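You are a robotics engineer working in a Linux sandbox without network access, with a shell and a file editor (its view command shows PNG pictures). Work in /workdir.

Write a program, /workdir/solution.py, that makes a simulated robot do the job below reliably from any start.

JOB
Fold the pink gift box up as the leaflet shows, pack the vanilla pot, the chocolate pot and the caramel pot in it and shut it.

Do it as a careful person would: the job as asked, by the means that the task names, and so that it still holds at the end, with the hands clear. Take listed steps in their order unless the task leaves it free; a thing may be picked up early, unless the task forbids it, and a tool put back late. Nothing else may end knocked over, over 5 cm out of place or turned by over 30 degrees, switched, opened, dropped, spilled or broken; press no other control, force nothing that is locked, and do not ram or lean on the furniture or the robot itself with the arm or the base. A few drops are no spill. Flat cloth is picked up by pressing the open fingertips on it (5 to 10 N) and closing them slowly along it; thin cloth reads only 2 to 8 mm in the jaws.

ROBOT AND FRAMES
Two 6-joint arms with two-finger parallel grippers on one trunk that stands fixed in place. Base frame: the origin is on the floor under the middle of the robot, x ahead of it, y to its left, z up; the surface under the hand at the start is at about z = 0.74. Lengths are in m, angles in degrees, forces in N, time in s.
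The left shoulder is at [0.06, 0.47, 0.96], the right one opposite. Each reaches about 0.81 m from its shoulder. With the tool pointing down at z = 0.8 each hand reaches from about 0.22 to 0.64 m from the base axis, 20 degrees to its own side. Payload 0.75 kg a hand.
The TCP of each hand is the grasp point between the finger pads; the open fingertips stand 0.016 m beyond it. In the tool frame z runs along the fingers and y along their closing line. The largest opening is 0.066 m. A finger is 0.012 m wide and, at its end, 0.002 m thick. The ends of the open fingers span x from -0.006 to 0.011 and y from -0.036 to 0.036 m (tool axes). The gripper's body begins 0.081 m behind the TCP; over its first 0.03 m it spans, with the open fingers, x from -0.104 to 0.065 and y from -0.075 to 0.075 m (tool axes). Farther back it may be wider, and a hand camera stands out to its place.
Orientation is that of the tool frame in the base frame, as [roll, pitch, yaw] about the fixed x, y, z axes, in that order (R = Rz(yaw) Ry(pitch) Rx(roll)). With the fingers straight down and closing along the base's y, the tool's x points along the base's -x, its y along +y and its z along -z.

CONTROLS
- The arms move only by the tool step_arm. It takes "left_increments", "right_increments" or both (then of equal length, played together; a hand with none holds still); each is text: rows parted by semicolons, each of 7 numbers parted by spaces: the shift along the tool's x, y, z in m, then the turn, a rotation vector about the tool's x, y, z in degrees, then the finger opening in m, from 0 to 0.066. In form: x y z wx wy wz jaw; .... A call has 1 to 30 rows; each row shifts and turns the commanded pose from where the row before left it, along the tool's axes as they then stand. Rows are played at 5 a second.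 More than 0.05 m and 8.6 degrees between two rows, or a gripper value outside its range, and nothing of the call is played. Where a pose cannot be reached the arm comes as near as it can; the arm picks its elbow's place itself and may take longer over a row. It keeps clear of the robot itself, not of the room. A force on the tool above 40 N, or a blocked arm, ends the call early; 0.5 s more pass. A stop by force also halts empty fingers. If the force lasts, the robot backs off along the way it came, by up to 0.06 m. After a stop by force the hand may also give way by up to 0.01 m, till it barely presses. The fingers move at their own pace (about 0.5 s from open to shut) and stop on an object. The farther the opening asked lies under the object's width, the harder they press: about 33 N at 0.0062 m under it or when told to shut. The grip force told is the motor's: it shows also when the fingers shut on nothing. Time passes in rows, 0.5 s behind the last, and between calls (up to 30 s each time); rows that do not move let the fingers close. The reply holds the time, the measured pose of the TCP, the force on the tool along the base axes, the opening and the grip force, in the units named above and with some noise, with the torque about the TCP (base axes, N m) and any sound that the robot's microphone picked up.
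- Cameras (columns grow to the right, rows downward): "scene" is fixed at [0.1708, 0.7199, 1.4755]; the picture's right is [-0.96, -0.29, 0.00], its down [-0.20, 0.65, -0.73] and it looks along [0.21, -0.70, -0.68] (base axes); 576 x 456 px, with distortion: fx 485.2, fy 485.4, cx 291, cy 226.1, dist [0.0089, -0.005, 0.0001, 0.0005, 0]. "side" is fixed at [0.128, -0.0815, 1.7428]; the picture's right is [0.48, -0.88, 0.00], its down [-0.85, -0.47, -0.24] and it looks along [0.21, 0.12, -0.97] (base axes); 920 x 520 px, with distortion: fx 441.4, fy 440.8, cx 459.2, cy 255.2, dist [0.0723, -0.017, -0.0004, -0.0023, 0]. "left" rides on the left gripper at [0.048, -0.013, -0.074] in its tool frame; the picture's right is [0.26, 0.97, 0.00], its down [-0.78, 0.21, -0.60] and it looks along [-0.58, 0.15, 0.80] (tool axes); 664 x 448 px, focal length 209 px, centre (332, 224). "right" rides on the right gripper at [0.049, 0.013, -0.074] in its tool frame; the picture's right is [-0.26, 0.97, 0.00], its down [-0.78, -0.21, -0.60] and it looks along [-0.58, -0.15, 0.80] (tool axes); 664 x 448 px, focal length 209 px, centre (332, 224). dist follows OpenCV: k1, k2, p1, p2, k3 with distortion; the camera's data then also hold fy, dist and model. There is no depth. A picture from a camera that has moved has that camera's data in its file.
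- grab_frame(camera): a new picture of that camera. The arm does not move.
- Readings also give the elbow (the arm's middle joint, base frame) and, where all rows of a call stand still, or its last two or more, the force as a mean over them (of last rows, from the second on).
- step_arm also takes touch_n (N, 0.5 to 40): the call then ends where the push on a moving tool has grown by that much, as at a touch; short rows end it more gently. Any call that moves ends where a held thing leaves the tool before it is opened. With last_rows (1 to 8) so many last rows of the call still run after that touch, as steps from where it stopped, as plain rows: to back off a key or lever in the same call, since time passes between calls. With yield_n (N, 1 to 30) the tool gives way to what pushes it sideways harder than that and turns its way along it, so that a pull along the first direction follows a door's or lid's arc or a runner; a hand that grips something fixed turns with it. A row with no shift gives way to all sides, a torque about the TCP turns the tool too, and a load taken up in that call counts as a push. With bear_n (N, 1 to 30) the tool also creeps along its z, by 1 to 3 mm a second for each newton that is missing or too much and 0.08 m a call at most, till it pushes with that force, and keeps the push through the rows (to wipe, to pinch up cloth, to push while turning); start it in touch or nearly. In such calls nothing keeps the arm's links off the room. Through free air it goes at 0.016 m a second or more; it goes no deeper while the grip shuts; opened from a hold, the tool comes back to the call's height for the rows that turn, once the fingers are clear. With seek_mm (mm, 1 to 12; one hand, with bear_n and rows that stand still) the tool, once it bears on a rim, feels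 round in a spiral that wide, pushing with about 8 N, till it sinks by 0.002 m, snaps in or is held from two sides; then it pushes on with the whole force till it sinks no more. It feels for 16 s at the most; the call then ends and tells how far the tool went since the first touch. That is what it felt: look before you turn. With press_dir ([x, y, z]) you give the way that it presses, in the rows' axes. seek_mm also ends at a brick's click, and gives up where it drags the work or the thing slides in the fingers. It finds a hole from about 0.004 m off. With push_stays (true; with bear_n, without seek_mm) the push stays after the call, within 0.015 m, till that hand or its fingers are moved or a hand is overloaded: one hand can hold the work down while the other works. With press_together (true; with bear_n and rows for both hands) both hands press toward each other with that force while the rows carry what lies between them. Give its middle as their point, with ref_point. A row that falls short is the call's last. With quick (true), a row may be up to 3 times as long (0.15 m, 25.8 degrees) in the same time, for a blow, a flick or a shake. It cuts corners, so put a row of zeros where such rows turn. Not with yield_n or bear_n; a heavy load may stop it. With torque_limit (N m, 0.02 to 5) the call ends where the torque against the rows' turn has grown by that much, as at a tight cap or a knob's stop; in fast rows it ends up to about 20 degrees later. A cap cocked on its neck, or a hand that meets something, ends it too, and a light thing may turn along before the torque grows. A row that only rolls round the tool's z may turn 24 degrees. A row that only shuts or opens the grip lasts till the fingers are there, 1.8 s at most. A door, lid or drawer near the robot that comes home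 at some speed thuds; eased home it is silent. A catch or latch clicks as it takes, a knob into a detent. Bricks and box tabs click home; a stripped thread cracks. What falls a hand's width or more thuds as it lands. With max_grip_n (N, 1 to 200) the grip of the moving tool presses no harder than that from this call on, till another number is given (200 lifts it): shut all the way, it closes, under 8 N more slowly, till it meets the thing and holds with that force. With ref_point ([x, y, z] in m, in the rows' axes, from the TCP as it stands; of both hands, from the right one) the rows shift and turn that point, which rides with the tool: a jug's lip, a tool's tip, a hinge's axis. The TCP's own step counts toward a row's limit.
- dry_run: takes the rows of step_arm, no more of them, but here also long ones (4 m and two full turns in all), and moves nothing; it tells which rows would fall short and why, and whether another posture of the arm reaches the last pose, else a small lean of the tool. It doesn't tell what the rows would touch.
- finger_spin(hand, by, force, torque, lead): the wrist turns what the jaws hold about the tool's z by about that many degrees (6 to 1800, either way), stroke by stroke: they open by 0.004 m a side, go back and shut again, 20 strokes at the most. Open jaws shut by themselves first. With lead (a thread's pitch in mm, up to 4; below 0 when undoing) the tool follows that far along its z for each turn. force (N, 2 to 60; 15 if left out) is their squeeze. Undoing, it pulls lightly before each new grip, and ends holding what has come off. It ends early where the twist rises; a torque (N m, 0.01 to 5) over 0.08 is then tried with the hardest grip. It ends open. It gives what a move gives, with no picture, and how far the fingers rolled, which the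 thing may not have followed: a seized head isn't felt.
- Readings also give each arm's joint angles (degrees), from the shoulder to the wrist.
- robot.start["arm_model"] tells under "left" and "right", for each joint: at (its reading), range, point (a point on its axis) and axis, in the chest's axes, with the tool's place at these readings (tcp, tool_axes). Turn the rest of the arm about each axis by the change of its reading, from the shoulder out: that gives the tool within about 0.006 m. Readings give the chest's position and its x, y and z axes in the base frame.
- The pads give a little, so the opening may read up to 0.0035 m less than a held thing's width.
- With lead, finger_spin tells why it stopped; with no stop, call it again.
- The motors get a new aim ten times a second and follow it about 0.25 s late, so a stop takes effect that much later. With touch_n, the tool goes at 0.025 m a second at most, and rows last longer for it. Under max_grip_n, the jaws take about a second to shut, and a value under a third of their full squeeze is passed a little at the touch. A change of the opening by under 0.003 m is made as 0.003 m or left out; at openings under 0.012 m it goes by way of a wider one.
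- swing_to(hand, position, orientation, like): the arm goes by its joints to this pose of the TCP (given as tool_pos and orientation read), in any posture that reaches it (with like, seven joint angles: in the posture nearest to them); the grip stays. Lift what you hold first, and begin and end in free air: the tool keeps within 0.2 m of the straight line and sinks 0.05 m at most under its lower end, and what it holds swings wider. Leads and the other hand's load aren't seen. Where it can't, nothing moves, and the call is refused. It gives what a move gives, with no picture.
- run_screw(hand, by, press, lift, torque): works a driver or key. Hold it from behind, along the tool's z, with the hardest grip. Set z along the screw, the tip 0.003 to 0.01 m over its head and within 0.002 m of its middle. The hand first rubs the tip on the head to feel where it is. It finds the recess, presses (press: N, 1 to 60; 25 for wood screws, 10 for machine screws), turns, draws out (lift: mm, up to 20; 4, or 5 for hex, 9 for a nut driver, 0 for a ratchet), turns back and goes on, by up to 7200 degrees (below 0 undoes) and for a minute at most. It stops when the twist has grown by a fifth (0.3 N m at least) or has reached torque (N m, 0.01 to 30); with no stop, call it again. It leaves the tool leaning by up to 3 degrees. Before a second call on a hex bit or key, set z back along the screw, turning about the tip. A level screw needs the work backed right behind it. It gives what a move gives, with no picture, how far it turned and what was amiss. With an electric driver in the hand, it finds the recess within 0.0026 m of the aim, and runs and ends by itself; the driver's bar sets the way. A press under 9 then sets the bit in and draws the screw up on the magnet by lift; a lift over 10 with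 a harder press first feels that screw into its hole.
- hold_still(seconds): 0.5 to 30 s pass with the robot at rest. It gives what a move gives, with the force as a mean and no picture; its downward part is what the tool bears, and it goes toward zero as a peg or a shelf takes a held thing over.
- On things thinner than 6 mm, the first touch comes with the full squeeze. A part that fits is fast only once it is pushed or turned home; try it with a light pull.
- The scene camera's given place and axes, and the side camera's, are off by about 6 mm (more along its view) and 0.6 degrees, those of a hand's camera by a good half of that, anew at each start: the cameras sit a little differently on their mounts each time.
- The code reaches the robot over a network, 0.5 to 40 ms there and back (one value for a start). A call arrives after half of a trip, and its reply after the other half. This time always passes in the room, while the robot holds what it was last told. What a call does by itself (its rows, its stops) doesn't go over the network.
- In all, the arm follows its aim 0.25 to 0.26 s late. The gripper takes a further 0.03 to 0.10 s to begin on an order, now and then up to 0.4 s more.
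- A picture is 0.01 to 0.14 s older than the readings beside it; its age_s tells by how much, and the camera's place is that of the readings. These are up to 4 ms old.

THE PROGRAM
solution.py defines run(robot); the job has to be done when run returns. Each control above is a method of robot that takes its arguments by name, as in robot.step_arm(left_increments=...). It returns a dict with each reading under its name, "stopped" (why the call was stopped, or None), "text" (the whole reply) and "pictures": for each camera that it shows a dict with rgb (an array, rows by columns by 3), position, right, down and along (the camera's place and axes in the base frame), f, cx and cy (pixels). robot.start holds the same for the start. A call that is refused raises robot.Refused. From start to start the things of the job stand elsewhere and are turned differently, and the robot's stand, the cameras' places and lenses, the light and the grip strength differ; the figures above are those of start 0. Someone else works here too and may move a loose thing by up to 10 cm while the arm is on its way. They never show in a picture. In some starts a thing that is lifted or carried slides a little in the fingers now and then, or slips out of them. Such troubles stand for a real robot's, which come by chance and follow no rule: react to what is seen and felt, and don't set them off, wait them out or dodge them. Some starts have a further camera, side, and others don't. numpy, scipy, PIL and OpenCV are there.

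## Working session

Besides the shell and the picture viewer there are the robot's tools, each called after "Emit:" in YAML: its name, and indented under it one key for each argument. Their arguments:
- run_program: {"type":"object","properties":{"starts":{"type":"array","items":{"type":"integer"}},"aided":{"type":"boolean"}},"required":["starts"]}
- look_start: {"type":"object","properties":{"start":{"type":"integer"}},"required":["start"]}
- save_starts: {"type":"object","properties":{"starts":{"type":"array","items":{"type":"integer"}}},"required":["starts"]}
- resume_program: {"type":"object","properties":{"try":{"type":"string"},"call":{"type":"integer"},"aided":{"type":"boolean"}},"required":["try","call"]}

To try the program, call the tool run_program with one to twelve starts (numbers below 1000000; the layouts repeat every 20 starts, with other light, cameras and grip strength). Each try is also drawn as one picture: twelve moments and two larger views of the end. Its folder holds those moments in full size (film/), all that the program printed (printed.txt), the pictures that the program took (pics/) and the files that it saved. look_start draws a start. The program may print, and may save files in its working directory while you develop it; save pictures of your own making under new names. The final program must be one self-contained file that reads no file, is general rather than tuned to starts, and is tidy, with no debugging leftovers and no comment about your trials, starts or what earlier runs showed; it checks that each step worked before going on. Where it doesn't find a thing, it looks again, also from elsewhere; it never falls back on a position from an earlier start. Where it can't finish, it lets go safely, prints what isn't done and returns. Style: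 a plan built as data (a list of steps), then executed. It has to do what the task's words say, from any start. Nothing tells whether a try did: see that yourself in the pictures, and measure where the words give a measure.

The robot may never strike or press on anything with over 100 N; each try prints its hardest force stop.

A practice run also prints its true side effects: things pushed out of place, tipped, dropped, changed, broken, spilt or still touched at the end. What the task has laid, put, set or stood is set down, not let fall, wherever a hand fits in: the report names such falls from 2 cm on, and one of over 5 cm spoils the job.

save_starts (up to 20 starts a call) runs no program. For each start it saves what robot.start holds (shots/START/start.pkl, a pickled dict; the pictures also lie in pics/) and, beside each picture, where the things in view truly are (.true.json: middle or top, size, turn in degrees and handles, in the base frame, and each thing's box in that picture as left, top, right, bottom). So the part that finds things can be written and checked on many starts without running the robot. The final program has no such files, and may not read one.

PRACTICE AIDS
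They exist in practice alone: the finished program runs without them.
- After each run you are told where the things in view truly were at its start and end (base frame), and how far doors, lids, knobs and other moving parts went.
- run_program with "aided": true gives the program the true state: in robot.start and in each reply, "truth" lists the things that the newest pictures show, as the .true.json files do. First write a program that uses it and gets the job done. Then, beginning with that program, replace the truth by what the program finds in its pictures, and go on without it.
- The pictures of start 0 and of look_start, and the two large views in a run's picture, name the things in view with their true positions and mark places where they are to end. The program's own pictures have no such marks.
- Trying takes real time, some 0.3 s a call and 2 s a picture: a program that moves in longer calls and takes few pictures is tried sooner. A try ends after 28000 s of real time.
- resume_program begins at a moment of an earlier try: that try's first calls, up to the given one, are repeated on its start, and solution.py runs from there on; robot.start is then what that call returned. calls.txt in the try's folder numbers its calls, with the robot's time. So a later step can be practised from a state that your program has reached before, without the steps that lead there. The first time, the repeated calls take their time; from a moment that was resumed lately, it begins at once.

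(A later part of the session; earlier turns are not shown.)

```bash
cd /workdir; ls; wc -l src/*.py; cat src/p1_model.py
```

```text
dev
pics
runs
shots
solution.py
src
start0
  273 src/p1_model.py
  379 src/p2_vision.py
  192 src/p3_arm.py
  224 src/p4_worker.py
  239 src/p5_skills.py
  161 src/p6_ends.py
  132 src/p7_pots.py
  144 src/p8_lid.py
   77 src/p9_plan.py
 1821 total
from collections import namedtuple

import cv2
import numpy as np
from scipy.spatial import ConvexHull
from scipy.spatial.transform import Rotation

MM = 0.001
HANDS = LEFT, RIGHT = "left", "right"
SIDE, OTHER = {LEFT: -1, RIGHT: 1}, {LEFT: RIGHT, RIGHT: LEFT}
TABLE_Z = 0.74
U, V, W = np.eye(3)
inv, norm = np.linalg.inv, np.linalg.norm


class Trouble(Exception):
    """A move or a look did not go as planned."""


# ---------------------------------------------------------------- geometry

def cos(degrees):
    return np.cos(np.radians(degrees))


def sin(degrees):
    return np.sin(np.radians(degrees))


def ramp(first, last, stride):
    """Values after the first up to the last, at most a stride apart."""
    return np.linspace(first, last, int(np.max(np.abs(np.subtract(last, first))) / stride) + 2)[1:]


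def unit(v):
    v = np.asarray(v, float)
    return v / (norm(v, axis=-1, keepdims=True) + 1e-12)


def turn(rotvec):
    return cv2.Rodrigues(np.asarray(rotvec, float))[0]


def turn_of(matrix):
    return Rotation.from_matrix(matrix[:3, :3]).as_rotvec()


def frame(position=(0, 0, 0), axes=np.eye(3)):
    pose = np.eye(4)
    pose[:3, :3], pose[:3, 3] = axes, position
    return pose


def hinge(point, axis, angle):
    axes = turn(axis * angle)
    return frame(point - axes @ point, axes)


def apply(pose, points):
    return np.asarray(points) @ pose[:3, :3].T + pose[:3, 3]


def twists_of(pose):
    """Six rows (spin, velocity): shifts along the pose's axes, then turns about them."""
    axes = pose[:3, :3].T
    return np.block([[np.zeros((3, 3)), axes], [axes, np.cross(pose[:3, 3], axes)]])


def nudge(six):
    return frame(six[:3], turn(six[3:]))


def lattice(*values):
    return np.stack(np.meshgrid(*values, indexing="ij"), -1).reshape(-1, len(values)).astype(float)


# ---------------------------------------------------------------- the box
# Box frame: u to the right, v to the back, w up, from the table under the floor's middle.

CARD = 1.5 * MM


class Panel:
    def __init__(self, name, parent, outline, mirror=(1, 1)):
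        """The outline (mm, on the flat blank) begins with the crease to the parent."""
        self.name, self.parent = name, parent
        flat = np.array(outline, float) * mirror * MM
        self.outline = np.c_[flat, np.full(len(flat), CARD / 2)]
        self.middle = self.outline.mean(0)
        along = unit(np.roll(self.outline, -1, 0) - self.outline)
        outward = np.cross(along, W)
        self.outward = outward * np.sign(((self.outline - self.middle) * outward).sum(1))[:, None]
        self.pivot, self.axis = self.outline[0], np.cross(-self.outward[0], W)

    def covers(self, points):
        return (points @ self.outward.T <= (self.outline * self.outward).sum(1)).all(-1)


def make_panels():
    wall = [(-103.5, 51), (103.5, 51), (103.5, 106.8), (-103.5, 106.8)]
    ear = [(103.5, 53.8), (103.5, 105), (126, 104.7), (151, 90.3), (151, 56.5), (148.5, 54)]
    wing = [(97.5, 202), (97.5, 108), (110, 112), (124, 121.5), (136.5, 136), (146.8, 153), (146.8, 185)]
    tuck = [(94.2, 206), (94.2, 238), (91.5, 247), (85, 254), (76, 257)]
    panels = [
        Panel("floor", None, [(-105.8, -51), (105.8, -51), (105.8, 51), (-105.8, 51)]),
        Panel("front", "floor", wall, (1, -1)),
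        Panel("back", "floor", wall),
        Panel("lid", "back", [(-97.5, 106.8), (97.5, 106.8), (97.5, 206), (-97.5, 206)]),
        Panel("tuck", "lid", [(-94.2, 206)] + tuck + [(-u, v) for u, v in tuck[:0:-1]]),
    ]
    for side, s in zip(HANDS, (-1, 1)):
        panels += [
            Panel(side + " front ear", "front", ear, (s, -1)),
            Panel(side + " back ear", "back", ear, (s, 1)),
            Panel(side + " outer", "floor", [(105.8, -51.5), (105.8, 51.5), (161.7, 51.5), (161.7, -51.5)], (s, 1)),
            Panel(side + " top", side + " outer", [(161.7, -49), (161.7, 49), (166.7, 49), (166.7, -49)], (s, 1)),
            Panel(side + " inner", side + " top", [(166.7, -49), (166.7, 49), (221, 46), (221, -46)], (s, 1)),
            Panel(side + " wing", "lid", wing, (s, 1)),
        ]
    return panels


PANELS = make_panels()
INDEX = {p.name: i for i, p in enumerate(PANELS)}
BROAD = np.array([not p.name.endswith("top") for p in PANELS[1:]])


def make_carries():
    """carries[i, j]: folding panel i takes panel j along."""
    carries = np.eye(len(PANELS), dtype=bool)
    for j, panel in enumerate(PANELS[1:], 1):
        carries[:, j] |= carries[:, INDEX[panel.parent]]
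    return carries


CARRIES = make_carries()


def panel_poses(base, angles):
    poses = [base]
    for panel, angle in zip(PANELS[1:], angles):
        poses.append(poses[INDEX[panel.parent]] @ hinge(panel.pivot, panel.axis, angle))
    return np.array(poses)


def make_rims(spacing=4 * MM):
    """Points along all panel borders: place, outward way, panel, and the panel joined there (or -1)."""
    rims = []
    for i, panel in enumerate(PANELS):
        for k, (a, b) in enumerate(zip(panel.outline, np.roll(panel.outline, -1, 0))):
            count = int(norm(b - a) / spacing)
            for share in (np.arange(count) + 0.5) / max(count, 1):
                point = a + share * (b - a)
                probe = point + panel.outward[k] * 0.5 * MM
                joined = [j for j, other in enumerate(PANELS) if j != i and other.covers(probe)]
                thumb_notch = panel.name == "front" and k == 2 and abs(point[0]) < 11 * MM
                tab = panel.name.endswith("inner") and k == 2 and abs(point[1]) < 10 * MM
                if not (thumb_notch or tab):
                    rims.append((point, panel.outward[k], i, joined[0] if joined else -1))
    return [np.array(column) for column in zip(*rims)]


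def make_faces(spacing=7 * MM):
    """Points spread over the blank, and the panel of each."""
    steps = np.arange(-40, 40) * spacing
    points = lattice(steps, steps, [CARD / 2])
    owners = np.array([panel.covers(points) for panel in PANELS])
    return points[owners.any(0)], owners.argmax(0)[owners.any(0)]


RIM_POINT, RIM_OUT, RIM_PANEL, RIM_JOINED = make_rims()
FACE_POINT, FACE_PANEL = make_faces()


def folded(poses, points, panels):
    """Where points of the flat blank lie when its panels have these poses."""
    return np.einsum("nij,nj->ni", poses[panels, :3, :3], points) + poses[panels, :3, 3]


def ray_hits(poses, eye, points):
    """For each panel and point: where the ray from the eye meets the panel (1 at the point), else inf."""
    hits = np.full((len(PANELS), len(points)), np.inf)
    for i, (panel, pose) in enumerate(zip(PANELS, poses)):
        back = inv(pose)
        start = apply(back, eye)
        way = apply(back, points) - start
        reach = (CARD / 2 - start[2]) / (way[:, 2] + 1e-12)
        inside = panel.covers(start + reach[:, None] * way) & (reach > 0)
        hits[i, inside] = reach[inside]
    return hits


# ---------------------------------------------------------------- the pots

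POT_RADIUS, POT_HEIGHT, BOARD_HEIGHT = 24.5 * MM, 43 * MM, 10 * MM
RING = np.c_[cos(np.arange(0, 360, 15)), sin(np.arange(0, 360, 15)), np.zeros(24)]
POT_SKIN = np.vstack([RING * POT_RADIUS, RING * POT_RADIUS / 2, RING * POT_RADIUS - POT_HEIGHT * W])


# ---------------------------------------------------------------- the robot

TIP = frame(np.array([3.3, 0, 17.5]) * MM)
FINGER = np.array([(8.3, 0, 17.5), (-1.6, 0, 17.5), (8.3, 2.5, 17.5), (-1.6, 2.5, 17.5), (20, 26.5, -38),
                   (-22, 26.5, -38), (-27, 7, -50), (-27, 27, -50), (25, 7.5, -54), (25, 27, -54)]) * MM
CARRIAGE = lattice((-20, 20), (7.5, 28), (-54, -71)) * MM
BODY = [lattice((-30, 28), (-75, 75), (-81, -105)) * MM, lattice((-104, -55), (-22, 22), (-85, -140)) * MM,
        lattice((-60, 30), (-28, 28), (-100, -190)) * MM, lattice((30, 65), (-26, 26), (-66, -98)) * MM]
FINGER_EDGES = np.array([[(-2.8, 0.5, 14.2), (-23.8, 6.4, -42.4)], [(6.3, 0.2, 17.5), (0.4, 0.2, 17.5)],
                         [(8.4, 4.2, 15.0), (14.5, 16.8, -14.9)]]) * MM
JAW_PLANES = [ConvexHull(part).equations for part in (FINGER, CARRIAGE)]
BODY_PLANES = [np.unique(ConvexHull(part).equations.round(6), axis=0) for part in BODY]
NEAREST_X = 0.175


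def hand_parts(jaw):
    """The hand's convex parts in the tool frame: two fingers, their carriages, then the body."""
    return [(part + (0, jaw / 2, 0)) * (1, s, 1) for part in (FINGER, CARRIAGE) for s in (-1, 1)] + BODY


def clearance(tool, jaw, points):
    """The least gap between a hand and these points, the table or the robot's own base."""
    local = apply(inv(tool), points)
    beside = np.c_[local[:, 0], np.abs(local[:, 1]) - jaw / 2, local[:, 2]]
    pairs = [(beside, planes) for planes in JAW_PLANES] + [(local, planes) for planes in BODY_PLANES]
    lowest = apply(tool, np.vstack(hand_parts(jaw))).min(0)
    return min(lowest[0] - NEAREST_X, lowest[2] - TABLE_Z,
               *((planes[:, :3] @ near.T + planes[:, 3:]).max(0).min() for near, planes in pairs))


class Chain:
    """The six moving joints of one arm."""
    JOINTS = [0, 1, 3, 4, 5, 6]

    def __init__(self, model, chest):
        self.rest = np.radians(model["at"])[self.JOINTS]
        self.limits = np.radians(model["range"])[self.JOINTS]
        self.safe_limits = self.limits + np.radians([3, -3])
        self.safe_limits[[2, 4], 0] = np.radians([22, 6])
        self.points = apply(chest, np.array(model["point"])[self.JOINTS])
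        self.axes = unit(np.array(model["axis"])[self.JOINTS]) @ chest[:3, :3].T
        self.tool = chest @ frame(model["tcp"], Rotation.from_matrix(np.transpose(model["tool_axes"])).as_matrix())

    def forward(self, joints):
        """Tool pose, and a point and the axis of each joint."""
        pose, points, axes = np.eye(4), [], []
        for point, axis, angle in zip(self.points, self.axes, joints - self.rest):
            points.append(apply(pose, point))
            axes.append(pose[:3, :3] @ axis)
            pose = pose @ hinge(point, axis, angle)
        return pose @ self.tool, np.array(points), np.array(axes)

    def solve(self, goal, joints, safe=False):
        """Joint angles near the given ones for a tool pose, and by how much they miss it (m).
        Safe ones keep off the joints' ends, the stretched elbow and the straight wrist."""
        joints, limits = np.array(joints, float), self.safe_limits if safe else self.limits
        for _ in range(50):
            pose, points, axes = self.forward(joints)
            miss = np.r_[goal[:3, 3] - pose[:3, 3], 0.2 * turn_of(goal[:3, :3] @ pose[:3, :3].T)]
            if norm(miss) < 2e-5:
                break
            jacobian = np.vstack([np.cross(axes, pose[:3, 3] - points).T, 0.2 * axes.T])
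            step = jacobian.T @ np.linalg.solve(jacobian @ jacobian.T + 2e-5 * np.eye(6), miss)
            joints = np.clip(joints + step * min(1, 0.25 / np.abs(step).max()), *limits.T)
        return joints, norm(miss)

    def posture(self, goal):
        """Joint angles for a tool pose, with the elbow up and the wrist unflipped."""
        way = goal[:3, 3] - 0.15 * goal[:3, 2] - self.points[0]
        side = np.sign(self.points[0][1])
        seed = np.r_[-side * np.arctan2(way[1], way[0]), np.radians([25, 100, 0, 55, 0])]
        seed[5] = turn_of(inv(self.forward(seed)[0]) @ goal) @ self.tool[:3, :3].T @ self.axes[5]
        tries = [self.solve(goal, seed + (0, 0, 0, 0, 0, shift), True) for shift in (0, -2 * np.pi * np.sign(seed[5]))]
        return min(tries, key=lambda found: found[1])[0]
```

```bash
cd /workdir; cat src/p2_vision.py
```

```text
from p1_model import *


# ---------------------------------------------------------------- seeing

class Picture:
    """One camera picture, with the arms' state at that moment."""

    def __init__(self, camera, data, joints, jaws):
        self.camera, self.rgb, self.joints, self.jaws = camera, data["rgb"], joints, jaws
        axes = Rotation.from_matrix(np.c_[data["right"], data["down"], data["along"]]).as_matrix()
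        self.told = frame(data["position"], axes)
        self.focal = np.array([data["f"], data.get("fy", data["f"])])
        self.centre = np.array([data["cx"], data["cy"]]) - 0.5
        self.lens = data.get("dist", np.zeros(5))
        self.size = np.array(self.rgb.shape[1::-1])
        red, green, blue = cv2.split(np.log(cv2.GaussianBlur(self.rgb.astype(np.float32), (0, 0), 0.7) + 8))
        self.light = (red + green + blue) / 3
        self.hue = cv2.merge([red - green, blue - green])
        self.pink = self.pinkness()
        self.colour = cv2.merge([self.light, red - green, blue - green])
        self.clear, self.matches = None, np.zeros((0, 2), int)

    def pinkness(self):
        """0 to 1 for each pixel, scaled to the card's colour in this picture."""
        magenta, blue = self.hue.sum(2), self.hue[..., 1]
        sure = (magenta > 0.25) & (blue > 0.03) & (self.hue[..., 0] > 0.1) & (self.light > 4.2)
        level = np.median(magenta[sure]) if sure.sum() > 200 else 0.45
        return np.clip((magenta + 0.1) / (0.85 * level + 0.1), 0, 1).astype(np.float32)

    def project(self, pose, points):
        local = apply(inv(pose), points)
        depth = local[..., 2]
        x, y = np.moveaxis(np.clip(local[..., :2] / np.maximum(depth, 1e-3)[..., None], -30, 30), -1, 0)
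        k1, k2, p1, p2, _ = self.lens
        r2 = np.minimum(x * x + y * y, 2.5)
        gain = 1 + k1 * r2 + k2 * r2 * r2
        bent = np.stack([x * gain + 2 * p1 * x * y + p2 * (r2 + 2 * x * x),
                         y * gain + 2 * p2 * x * y + p1 * (r2 + 2 * y * y)], -1)
        return bent * self.focal + self.centre, depth

    def ray(self, pose, pixels):
        matrix = np.array([[self.focal[0], 0, self.centre[0]], [0, self.focal[1], self.centre[1]], [0, 0, 1]])
        flat = cv2.undistortPoints(np.array(pixels, float).reshape(-1, 1, 2), matrix, np.array(self.lens, float))
        return np.c_[flat[:, 0], np.ones(len(flat))] @ pose[:3, :3].T

    def fill(self, mask, pose, points, value=1):
        """Paint the convex hull of the points, cut off in front of the lens."""
        depth = apply(inv(pose), points)[:, 2] - 0.008
        ahead, behind = depth > 0, depth <= 0
        if ahead.any():
            share = depth[ahead][:, None] / (depth[ahead][:, None] - depth[behind])
            cuts = points[ahead][:, None] + share[..., None] * (points[behind] - points[ahead][:, None])
            pixels = self.project(pose, np.vstack([points[ahead], cuts.reshape(-1, 3)]))[0]
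            cv2.fillConvexPoly(mask, cv2.convexHull(np.round(pixels).astype(np.int32)), value)


def sample(image, pixels, outside=0.0):
    pixels = np.asarray(pixels, np.float32)
    shape = pixels.shape[:-1]
    pixels = pixels.reshape(shape[0], -1, 2)
    values = cv2.remap(image, pixels, None, cv2.INTER_LINEAR, borderMode=cv2.BORDER_CONSTANT, borderValue=outside)
    return values.reshape(shape + image.shape[2:])


def strongest(score, offsets, window):
    """Sub-pixel place and height of the best peak in each row, near ones preferred."""
    rows = np.arange(len(score))[:, None]
    near = np.exp(-0.5 * (offsets / (0.7 * window[:, None])) ** 2) * (np.abs(offsets) <= window[:, None])
    best = (score * near).argmax(1)[:, None]
    around = np.clip(best + np.arange(-3, 4), 0, len(offsets) - 1)
    peak = score[rows, around].max(1)
    weight = np.maximum(score[rows, around] - 0.5 * peak[:, None], 0) + 1e-9
    return (weight * offsets[around]).sum(1) / weight.sum(1), peak


Fit = namedtuple("Fit", "score match belief found")


class Tracker:
    """One Gaussian estimate of the box's place and folds, the joints' offsets and the cameras' mounts."""
    BOX, FOLDS = np.arange(6), np.arange(6, 22)
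    OFFSETS = {"left": np.arange(22, 28), "right": np.arange(28, 34)}
    PLAY = {"left": np.arange(34, 40), "right": np.arange(40, 46)}
    MOUNT = {name: np.arange(46, 52) + 6 * i for i, name in enumerate(("left", "right", "scene", "side"))}
    PLAY_SPREAD = np.r_[[0.6 * MM] * 3, np.radians([0.15] * 3)]

    def __init__(self, chains):
        self.chains, self.pots = chains, {}
        self.x, spread = np.zeros(70), np.full(70, 1e-4)
        self.x[2], spread[2] = TABLE_Z, 1 * MM
        for hand in HANDS:
            spread[self.OFFSETS[hand]] = np.radians([0.9, 0.6, 0.9, 1.8, 2.0, 2.0])
            spread[self.PLAY[hand]] = self.PLAY_SPREAD
            spread[self.MOUNT[hand]] = np.r_[[3.5 * MM] * 3, np.radians([0.25] * 3)]
        for name in ("scene", "side"):
            spread[self.MOUNT[name]] = np.r_[5 * MM, 5 * MM, 12 * MM, np.radians([0.5] * 3)]
        self.cov = np.diag(spread ** 2)

    # ---- what is believed

    def box(self):
        return frame(self.x[:3], turn((0, 0, self.x[5])) @ turn((self.x[3], self.x[4], 0)))

    def desk(self):
        """The box's frame as it would lie flat on the table."""
        return frame(self.x[:3], turn((0, 0, self.x[5])))

    def poses(self):
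        return panel_poses(self.box(), self.x[self.FOLDS])

    def faces(self):
        return folded(self.poses(), FACE_POINT, FACE_PANEL)

    def angle(self, name):
        return np.degrees(self.x[5 + INDEX[name]])

    def tool(self, hand, joints):
        return self.chains[hand].forward(joints + self.x[self.OFFSETS[hand]])[0] @ nudge(self.x[self.PLAY[hand]])

    def eye(self, picture):
        name = picture.camera
        if name not in HANDS:
            return picture.told @ nudge(self.x[self.MOUNT[name]])
        mount = inv(self.chains[name].forward(picture.joints[name])[0]) @ picture.told
        return self.tool(name, picture.joints[name]) @ mount @ nudge(self.x[self.MOUNT[name]])

    # ---- changing the belief by hand

    def belief(self):
        return self.x.copy(), self.cov.copy()

    def believe(self, belief):
        self.x, self.cov = (part.copy() for part in belief)

    def reset(self, indices, spread, values=None):
        self.cov[indices, :] = self.cov[:, indices] = 0
        self.cov[indices, indices] = np.square(spread)
        if values is not None:
            self.x[indices] = values

    def expect(self, name, angle, spread):
        self.reset(5 + INDEX[name], np.radians(spread), np.radians(angle))

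    def loosen(self, shift):
        """The box may have slid by about that much (m), and its folds may have crept."""
        self.cov[[0, 1, 5], [0, 1, 5]] += np.square([shift, shift, shift / 0.12])
        creep = np.where(np.abs(self.x[self.FOLDS]) > np.radians(8), 1.5, 0.6) * BROAD
        self.cov[self.FOLDS, self.FOLDS] += np.radians(creep) ** 2

    # ---- measuring

    def clear_view(self, picture, pots=()):
        """1 where neither an arm nor one of these pots can be in the picture."""
        eye, mask = self.eye(picture), np.zeros(picture.size[::-1], np.uint8)
        for hand in HANDS:
            tool, parts = self.tool(hand, picture.joints[hand]), hand_parts(picture.jaws[hand])
            for part in parts[:5] if hand == picture.camera else parts:
                picture.fill(mask, eye, apply(tool, part))
            if hand != picture.camera:
                points = self.chains[hand].forward(picture.joints[hand] + self.x[self.OFFSETS[hand]])[1]
                cube = lattice(*[(-0.033, 0.033)] * 3)
                for a, b in ((1, 2), (2, 4), (4, 5)):
                    picture.fill(mask, eye, np.vstack([points[a] + cube, points[b] + cube]))
        for cap in pots:
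            picture.fill(mask, eye, cap + POT_SKIN)
        return (1 - cv2.dilate(mask, np.ones((7, 7), np.uint8))).astype(np.float32)

    def rims_in_view(self, picture, only=None):
        """The visible border points: place, pixel, way across the edge, panel, and whether card lies behind."""
        eye, poses = self.eye(picture), self.poses()
        keep = np.ones(len(RIM_PANEL), bool) if only is None else only[RIM_PANEL]
        panel, joined, pose = RIM_PANEL[keep], RIM_JOINED[keep], poses[RIM_PANEL[keep]]
        point = folded(poses, RIM_POINT[keep], panel)
        out, normal = np.einsum("nij,nj->ni", pose[:, :3, :3], RIM_OUT[keep]), pose[:, :3, 2]
        sight = unit(eye[:3, 3] - point)
        facing = (sight * normal).sum(1)
        other = poses[joined][:, :3, 2]
        flat = (joined >= 0) & ((normal * other).sum(1) > np.cos(np.radians(25)))
        hollow = (joined >= 0) & (facing > 0) & ((sight * other).sum(1) > 0)
        hits = ray_hits(poses, eye[:3, 3], point - out * MM)
        hits[panel, np.arange(len(panel))] = np.inf
        point = point + np.sign(facing)[:, None] * normal * CARD / 2
        pixel, depth = picture.project(eye, point)
        along = unit(picture.project(eye, point + np.cross(out, normal) * MM)[0] - pixel)
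        across = np.c_[along[:, 1], -along[:, 0]]
        across *= np.sign(((picture.project(eye, point + out * MM)[0] - pixel) * across).sum(1))[:, None]
        seen = (~flat & ~hollow & (hits.min(0) > 1) & (np.abs(facing) > 0.05) & (depth > 0.02)
                & (np.abs(pixel - picture.size / 2) < picture.size / 2 - 3).all(1))
        point, pixel, across, panel, depth = (a[seen] for a in (point, pixel, across, panel, depth))
        if not seen.any():
            return point, pixel, across, panel, np.zeros(0, bool)
        beyond = eye[:3, 3] + picture.ray(eye, pixel + 3 * across) * depth[:, None]
        return point, pixel, across, panel, np.isfinite(ray_hits(poses, eye[:3, 3], beyond).min(0))

    @staticmethod
    def edge_scores(picture, pixel, across, on_card, offsets):
        """How much each place along each search line looks like a border of the card."""
        step = offsets[1] - offsets[0]
        gap = int(round(2.5 / step))
        wide = offsets[0] + step * (np.arange(len(offsets) + gap) - gap / 2)
        line = pixel[:, None] + wide[None, :, None] * across[:, None]
        side = np.c_[across[:, 1], -across[:, 0]][:, None] * 1.5
        pink, light = (sum(sample(image, line + k * side) for k in (-1, 0, 1)) / 3
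                       for image in (picture.pink, picture.light))
        free = sample(picture.clear, line) > 0.99
        usable = free[:, gap:] & free[:, :-gap]
        colour = np.maximum(pink[:, :-gap] - pink[:, gap:], 0)
        shade = np.abs(light[:, :-gap] - light[:, gap:]) * (pink[:, :-gap] > 0.55)
        return np.where(on_card[:, None], np.tanh(shade * 5), colour) * usable, usable

    @staticmethod
    def leverage(picture, eye, point, across):
        """Rows that turn a twist of the point into its shift in pixels across the edge."""
        pixel = picture.project(eye, point)[0]
        slope = np.stack([((picture.project(eye, point + d * 1e-5)[0] - pixel) * across).sum(1) / 1e-5
                          for d in np.eye(3)], 1)
        return np.c_[np.cross(point, slope), slope]

    def box_rows(self, picture, point, across, panel):
        name, eye, poses = picture.camera, self.eye(picture), self.poses()
        lever = self.leverage(picture, eye, point, across)
        rows = np.zeros((len(point), len(self.x)))
        rows[:, :3] = lever[:, 3:]
        rows[:, 3:6] = lever @ twists_of(self.desk())[3:].T
        for i, fold in enumerate(PANELS[1:], 1):
            axis = poses[i][:3, :3] @ fold.axis
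            rows[:, 5 + i] = lever @ np.r_[axis, np.cross(apply(poses[i], fold.pivot), axis)] * CARRIES[i, panel]
        rows[:, self.MOUNT[name]] = -lever @ twists_of(eye).T
        if name in HANDS:
            tool, points, axes = self.chains[name].forward(picture.joints[name] + self.x[self.OFFSETS[name]])
            rows[:, self.OFFSETS[name]] = -lever @ np.c_[axes, np.cross(points, axes)].T
            rows[:, self.PLAY[name]] = -lever @ twists_of(tool).T
        return rows

    def window(self, rows, cov, widest):
        return np.clip(2.5 * np.sqrt(((rows @ cov) * rows).sum(1)), 3, widest)

    def measure_box(self, picture, cov, widest):
        point, pixel, across, panel, on_card = self.rims_in_view(picture)
        if not len(point):
            return np.zeros((0, len(self.x))), np.zeros(0), np.zeros(0), np.zeros(0)
        rows = self.box_rows(picture, point, across, panel)
        window = self.window(rows, cov, widest)
        offsets = np.arange(-np.ceil(window.max()), np.ceil(window.max()) + 0.1, 0.5)
        score, usable = self.edge_scores(picture, pixel, across, on_card, offsets)
        shift, peak = strongest(score, offsets, window)
        weight = (peak > 0.25) * np.where(on_card, 0.5, 1.0) * np.minimum(peak * 2, 1)
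        picture.matches = np.c_[panel, (weight > 0) & (np.abs(shift) < 2)][usable[:, len(offsets) // 2] & ~on_card]
        return rows, shift, weight, window

    def measure_fingers(self, picture, cov, widest):
        """The fingers' own edges tell how the hand's camera sits on its mount."""
        hand = picture.camera
        eye, tool = self.eye(picture), self.tool(hand, picture.joints[hand])
        share = np.linspace(0, 1, 10)[:, None]
        jaw = np.array([0, picture.jaws[hand] / 2, 0])
        parts = [(((a + share * (b - a)) + jaw) * (1, s, 1), np.tile((b - a) * (1, s, 1), (10, 1)),
                  np.tile((jaw + (2 * MM, 4 * MM, -8 * MM)) * (1, s, 1), (10, 1)))
                 for a, b in FINGER_EDGES for s in (-1, 1)]
        point, along, core = (np.vstack(column) for column in zip(*parts))
        pixel = picture.project(eye, apply(tool, point))[0]
        along = unit(picture.project(eye, apply(tool, point + along * 0.01))[0] - pixel)
        across = np.c_[along[:, 1], -along[:, 0]]
        across *= np.sign(((pixel - picture.project(eye, apply(tool, core))[0]) * across).sum(1))[:, None]
        rows = np.zeros((len(point), len(self.x)))
        rows[:, self.MOUNT[hand]] = -self.leverage(picture, eye, apply(tool, point), across) @ twists_of(eye).T
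        window = self.window(rows, cov, widest)
        offsets = np.arange(-np.ceil(window.max()), np.ceil(window.max()) + 0.1, 0.5)
        red = cv2.GaussianBlur(picture.rgb[..., 0].astype(np.float32), (0, 0), 0.6)
        inner, outer = (sample(red, pixel[:, None] + (offsets + d)[None, :, None] * across[:, None]) for d in (-1, 1))
        shift, peak = strongest(np.maximum(outer - inner, 0), offsets, window)
        return rows, shift, (peak > 25) * 2.0, window

    def fit(self, pictures, measure, widths):
        """Iterated, outlier-proof update of the belief from the edges that measure finds."""
        prior, cov = self.x.copy(), self.cov.copy()
        scale = np.sqrt(np.diag(cov))
        known = inv(cov / np.outer(scale, scale))
        for widest in widths:
            rows, shift, weight, window = (np.concatenate(c) for c in zip(*(measure(p, cov, widest) for p in pictures)))
            rows, change = rows * scale, np.zeros(len(scale))
            for tightness in (1.0, 0.7, 0.45, 0.3, 0.3, 0.3):
                slack = np.maximum(window * tightness, 0.8)
                trust = weight / (1 + ((shift - rows @ change) / slack) ** 2) ** 2 / (4 * slack ** 2)
                total = known + rows.T @ (rows * trust[:, None])
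                change = np.linalg.solve(total, rows.T @ (trust * shift) - known @ ((self.x - prior) / scale))
            self.x = self.x + change * scale
        self.cov = inv(total) * np.outer(scale, scale)
        self.cov = (self.cov + self.cov.T) / 2

    def seat_camera(self, picture):
        self.fit([picture], self.measure_fingers, (20, 10, 5, 3, 3))

    def update(self, pictures, widest=30):
        """Fit the belief to the pictures. Gives the share of the box's outline that is where it is believed."""
        for picture in pictures:
            if picture.camera in HANDS:
                self.reset(self.PLAY[picture.camera], self.PLAY_SPREAD, 0)
            picture.clear = self.clear_view(picture, self.pots.values())
        widths = [w for w in (45, 45, 30, 30, 20, 20, 12, 12, 7, 5, 3, 3, 3) if w <= widest]
        self.fit(pictures, self.measure_box, widths)
        matches = np.concatenate([picture.matches[:, 1] for picture in pictures])
        return (matches.sum() + 8) / (len(matches) + 8)

    # ---- searching

    def search_box(self, pictures, cell=5 * MM, layer=15 * MM):
        """Put the box, folded as believed, where on the table it covers the most pink."""
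        shape = apply(inv(self.desk()), self.faces())[::3]
        xs, ys, rim = np.arange(-0.12, 0.86, cell), np.arange(-0.5, 0.72, cell), 60
        zs = TABLE_Z + np.arange(0, shape[:, 2].max() + layer, layer)
        points = lattice(xs, ys, zs).reshape(len(xs), len(ys), len(zs), 3)
        worth = sum(sample((2 * p.pink - 1.1) * self.clear_view(p), p.project(self.eye(p), points)[0]) for p in pictures)
        worth, found = np.ascontiguousarray(np.moveaxis(worth, 2, 0)), []
        for yaw in np.radians(np.arange(-180, 1, 3)):
            cells = np.round(shape @ turn(yaw * W).T / (cell, cell, layer)).astype(int)
            cover = sum(worth[max(k, 0), rim + i:i - rim, rim + j:j - rim] for i, j, k in cells)
            i, j = np.unravel_index(cover.argmax(), cover.shape)
            found.append((cover.max(), xs[rim + i], ys[rim + j], yaw))
        self.reset([0, 1, 5], [10 * MM, 10 * MM, np.radians(3)], max(found)[1:])

    def agreement(self, picture):
        """How well the belief fits the picture: borders that are there, less card that is not."""
        pixel, depth = picture.project(self.eye(picture), self.faces())
        missing = (sample(picture.pink, pixel) < 0.4) * sample(picture.clear, pixel)
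        score = -0.5 * missing[depth > 0.02].sum()
        _, pixel, across, _, on_card = self.rims_in_view(picture)
        if len(pixel):
            edges, usable = self.edge_scores(picture, pixel, across, on_card, np.arange(-2, 2.1, 0.5))
            score += ((edges.max(1) - 0.3) * usable.all(1)).sum()
        return score

    def locate(self, pictures, likely, former):
        """Update the belief after work on some folds. Each lies at its likely angle or, if that doesn't fit,
        is sought from there to its former one. Gives the score, the share of the outline found, and the belief."""
        start = self.belief()

        def trial(angles):
            self.believe(start)
            for name, angle in angles.items():
                self.expect(name, angle, 5)
            match = self.update(pictures)
            odds = sum(3 * np.log(1 + ((self.angle(name) - angle) / 8) ** 2) for name, angle in likely.items())
            found = np.concatenate([picture.matches for picture in pictures])
            return Fit(sum(map(self.agreement, pictures)) - odds, match, self.belief(), found)

        best = trial(likely)
        for name in sorted(likely, key=INDEX.get):
            own = best.found[best.found[:, 0] == INDEX[name], 1]
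            if len(own) < 12 or own.mean() < 0.85 or best.match < 0.8:
                self.believe(best.belief)
                angles, (low, high) = {other: self.angle(other) for other in likely}, sorted((former[name], likely[name]))
                others = [trial({**angles, name: angle}) for angle in ramp(low - 20, high + 12, 13)]
                best = max([best] + others, key=lambda fit: fit.score)
        self.believe(best.belief)
        return best

    def caps_in(self, picture, middle, reach):
        """Round, evenly coloured pot caps around a point and at its height: (score, place, colour)."""
        steps = np.arange(-reach - 0.03, reach + 0.03, MM)
        points = middle + lattice(steps, steps, [0]).reshape(len(steps), len(steps), 3)
        pixel, depth = picture.project(self.eye(picture), points)
        colour, clear = sample(picture.colour, pixel), sample(self.clear_view(picture), pixel) * (depth > 0.02)
        own = cv2.blur(colour, (15, 15))

        def beside(image, way):
            return cv2.warpAffine(image, np.c_[np.eye(2), -way[1::-1] / MM], clear.shape)

        total, seen = np.zeros((2,) + clear.shape, np.float32)
        for way in RING:
            inner, outer = (beside(colour, way * (POT_RADIUS + gap)) for gap in (-2.5 * MM, 1.5 * MM))
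            visible = beside(clear, way * POT_RADIUS).astype(np.float32)
            rim = np.tanh(norm(inner - outer, axis=2) / 0.15)
            total += visible * rim / (1 + (norm(inner - own, axis=2) / 0.2) ** 4)
            seen += visible
        score = cv2.GaussianBlur(total / np.maximum(seen, 18) * clear, (0, 0), 1)
        peaks = (score > 0.4) & (score == cv2.dilate(score, np.ones((25, 25))))
        return [(score[i, j], points[i, j], own[i, j]) for i, j in np.argwhere(peaks)]
```

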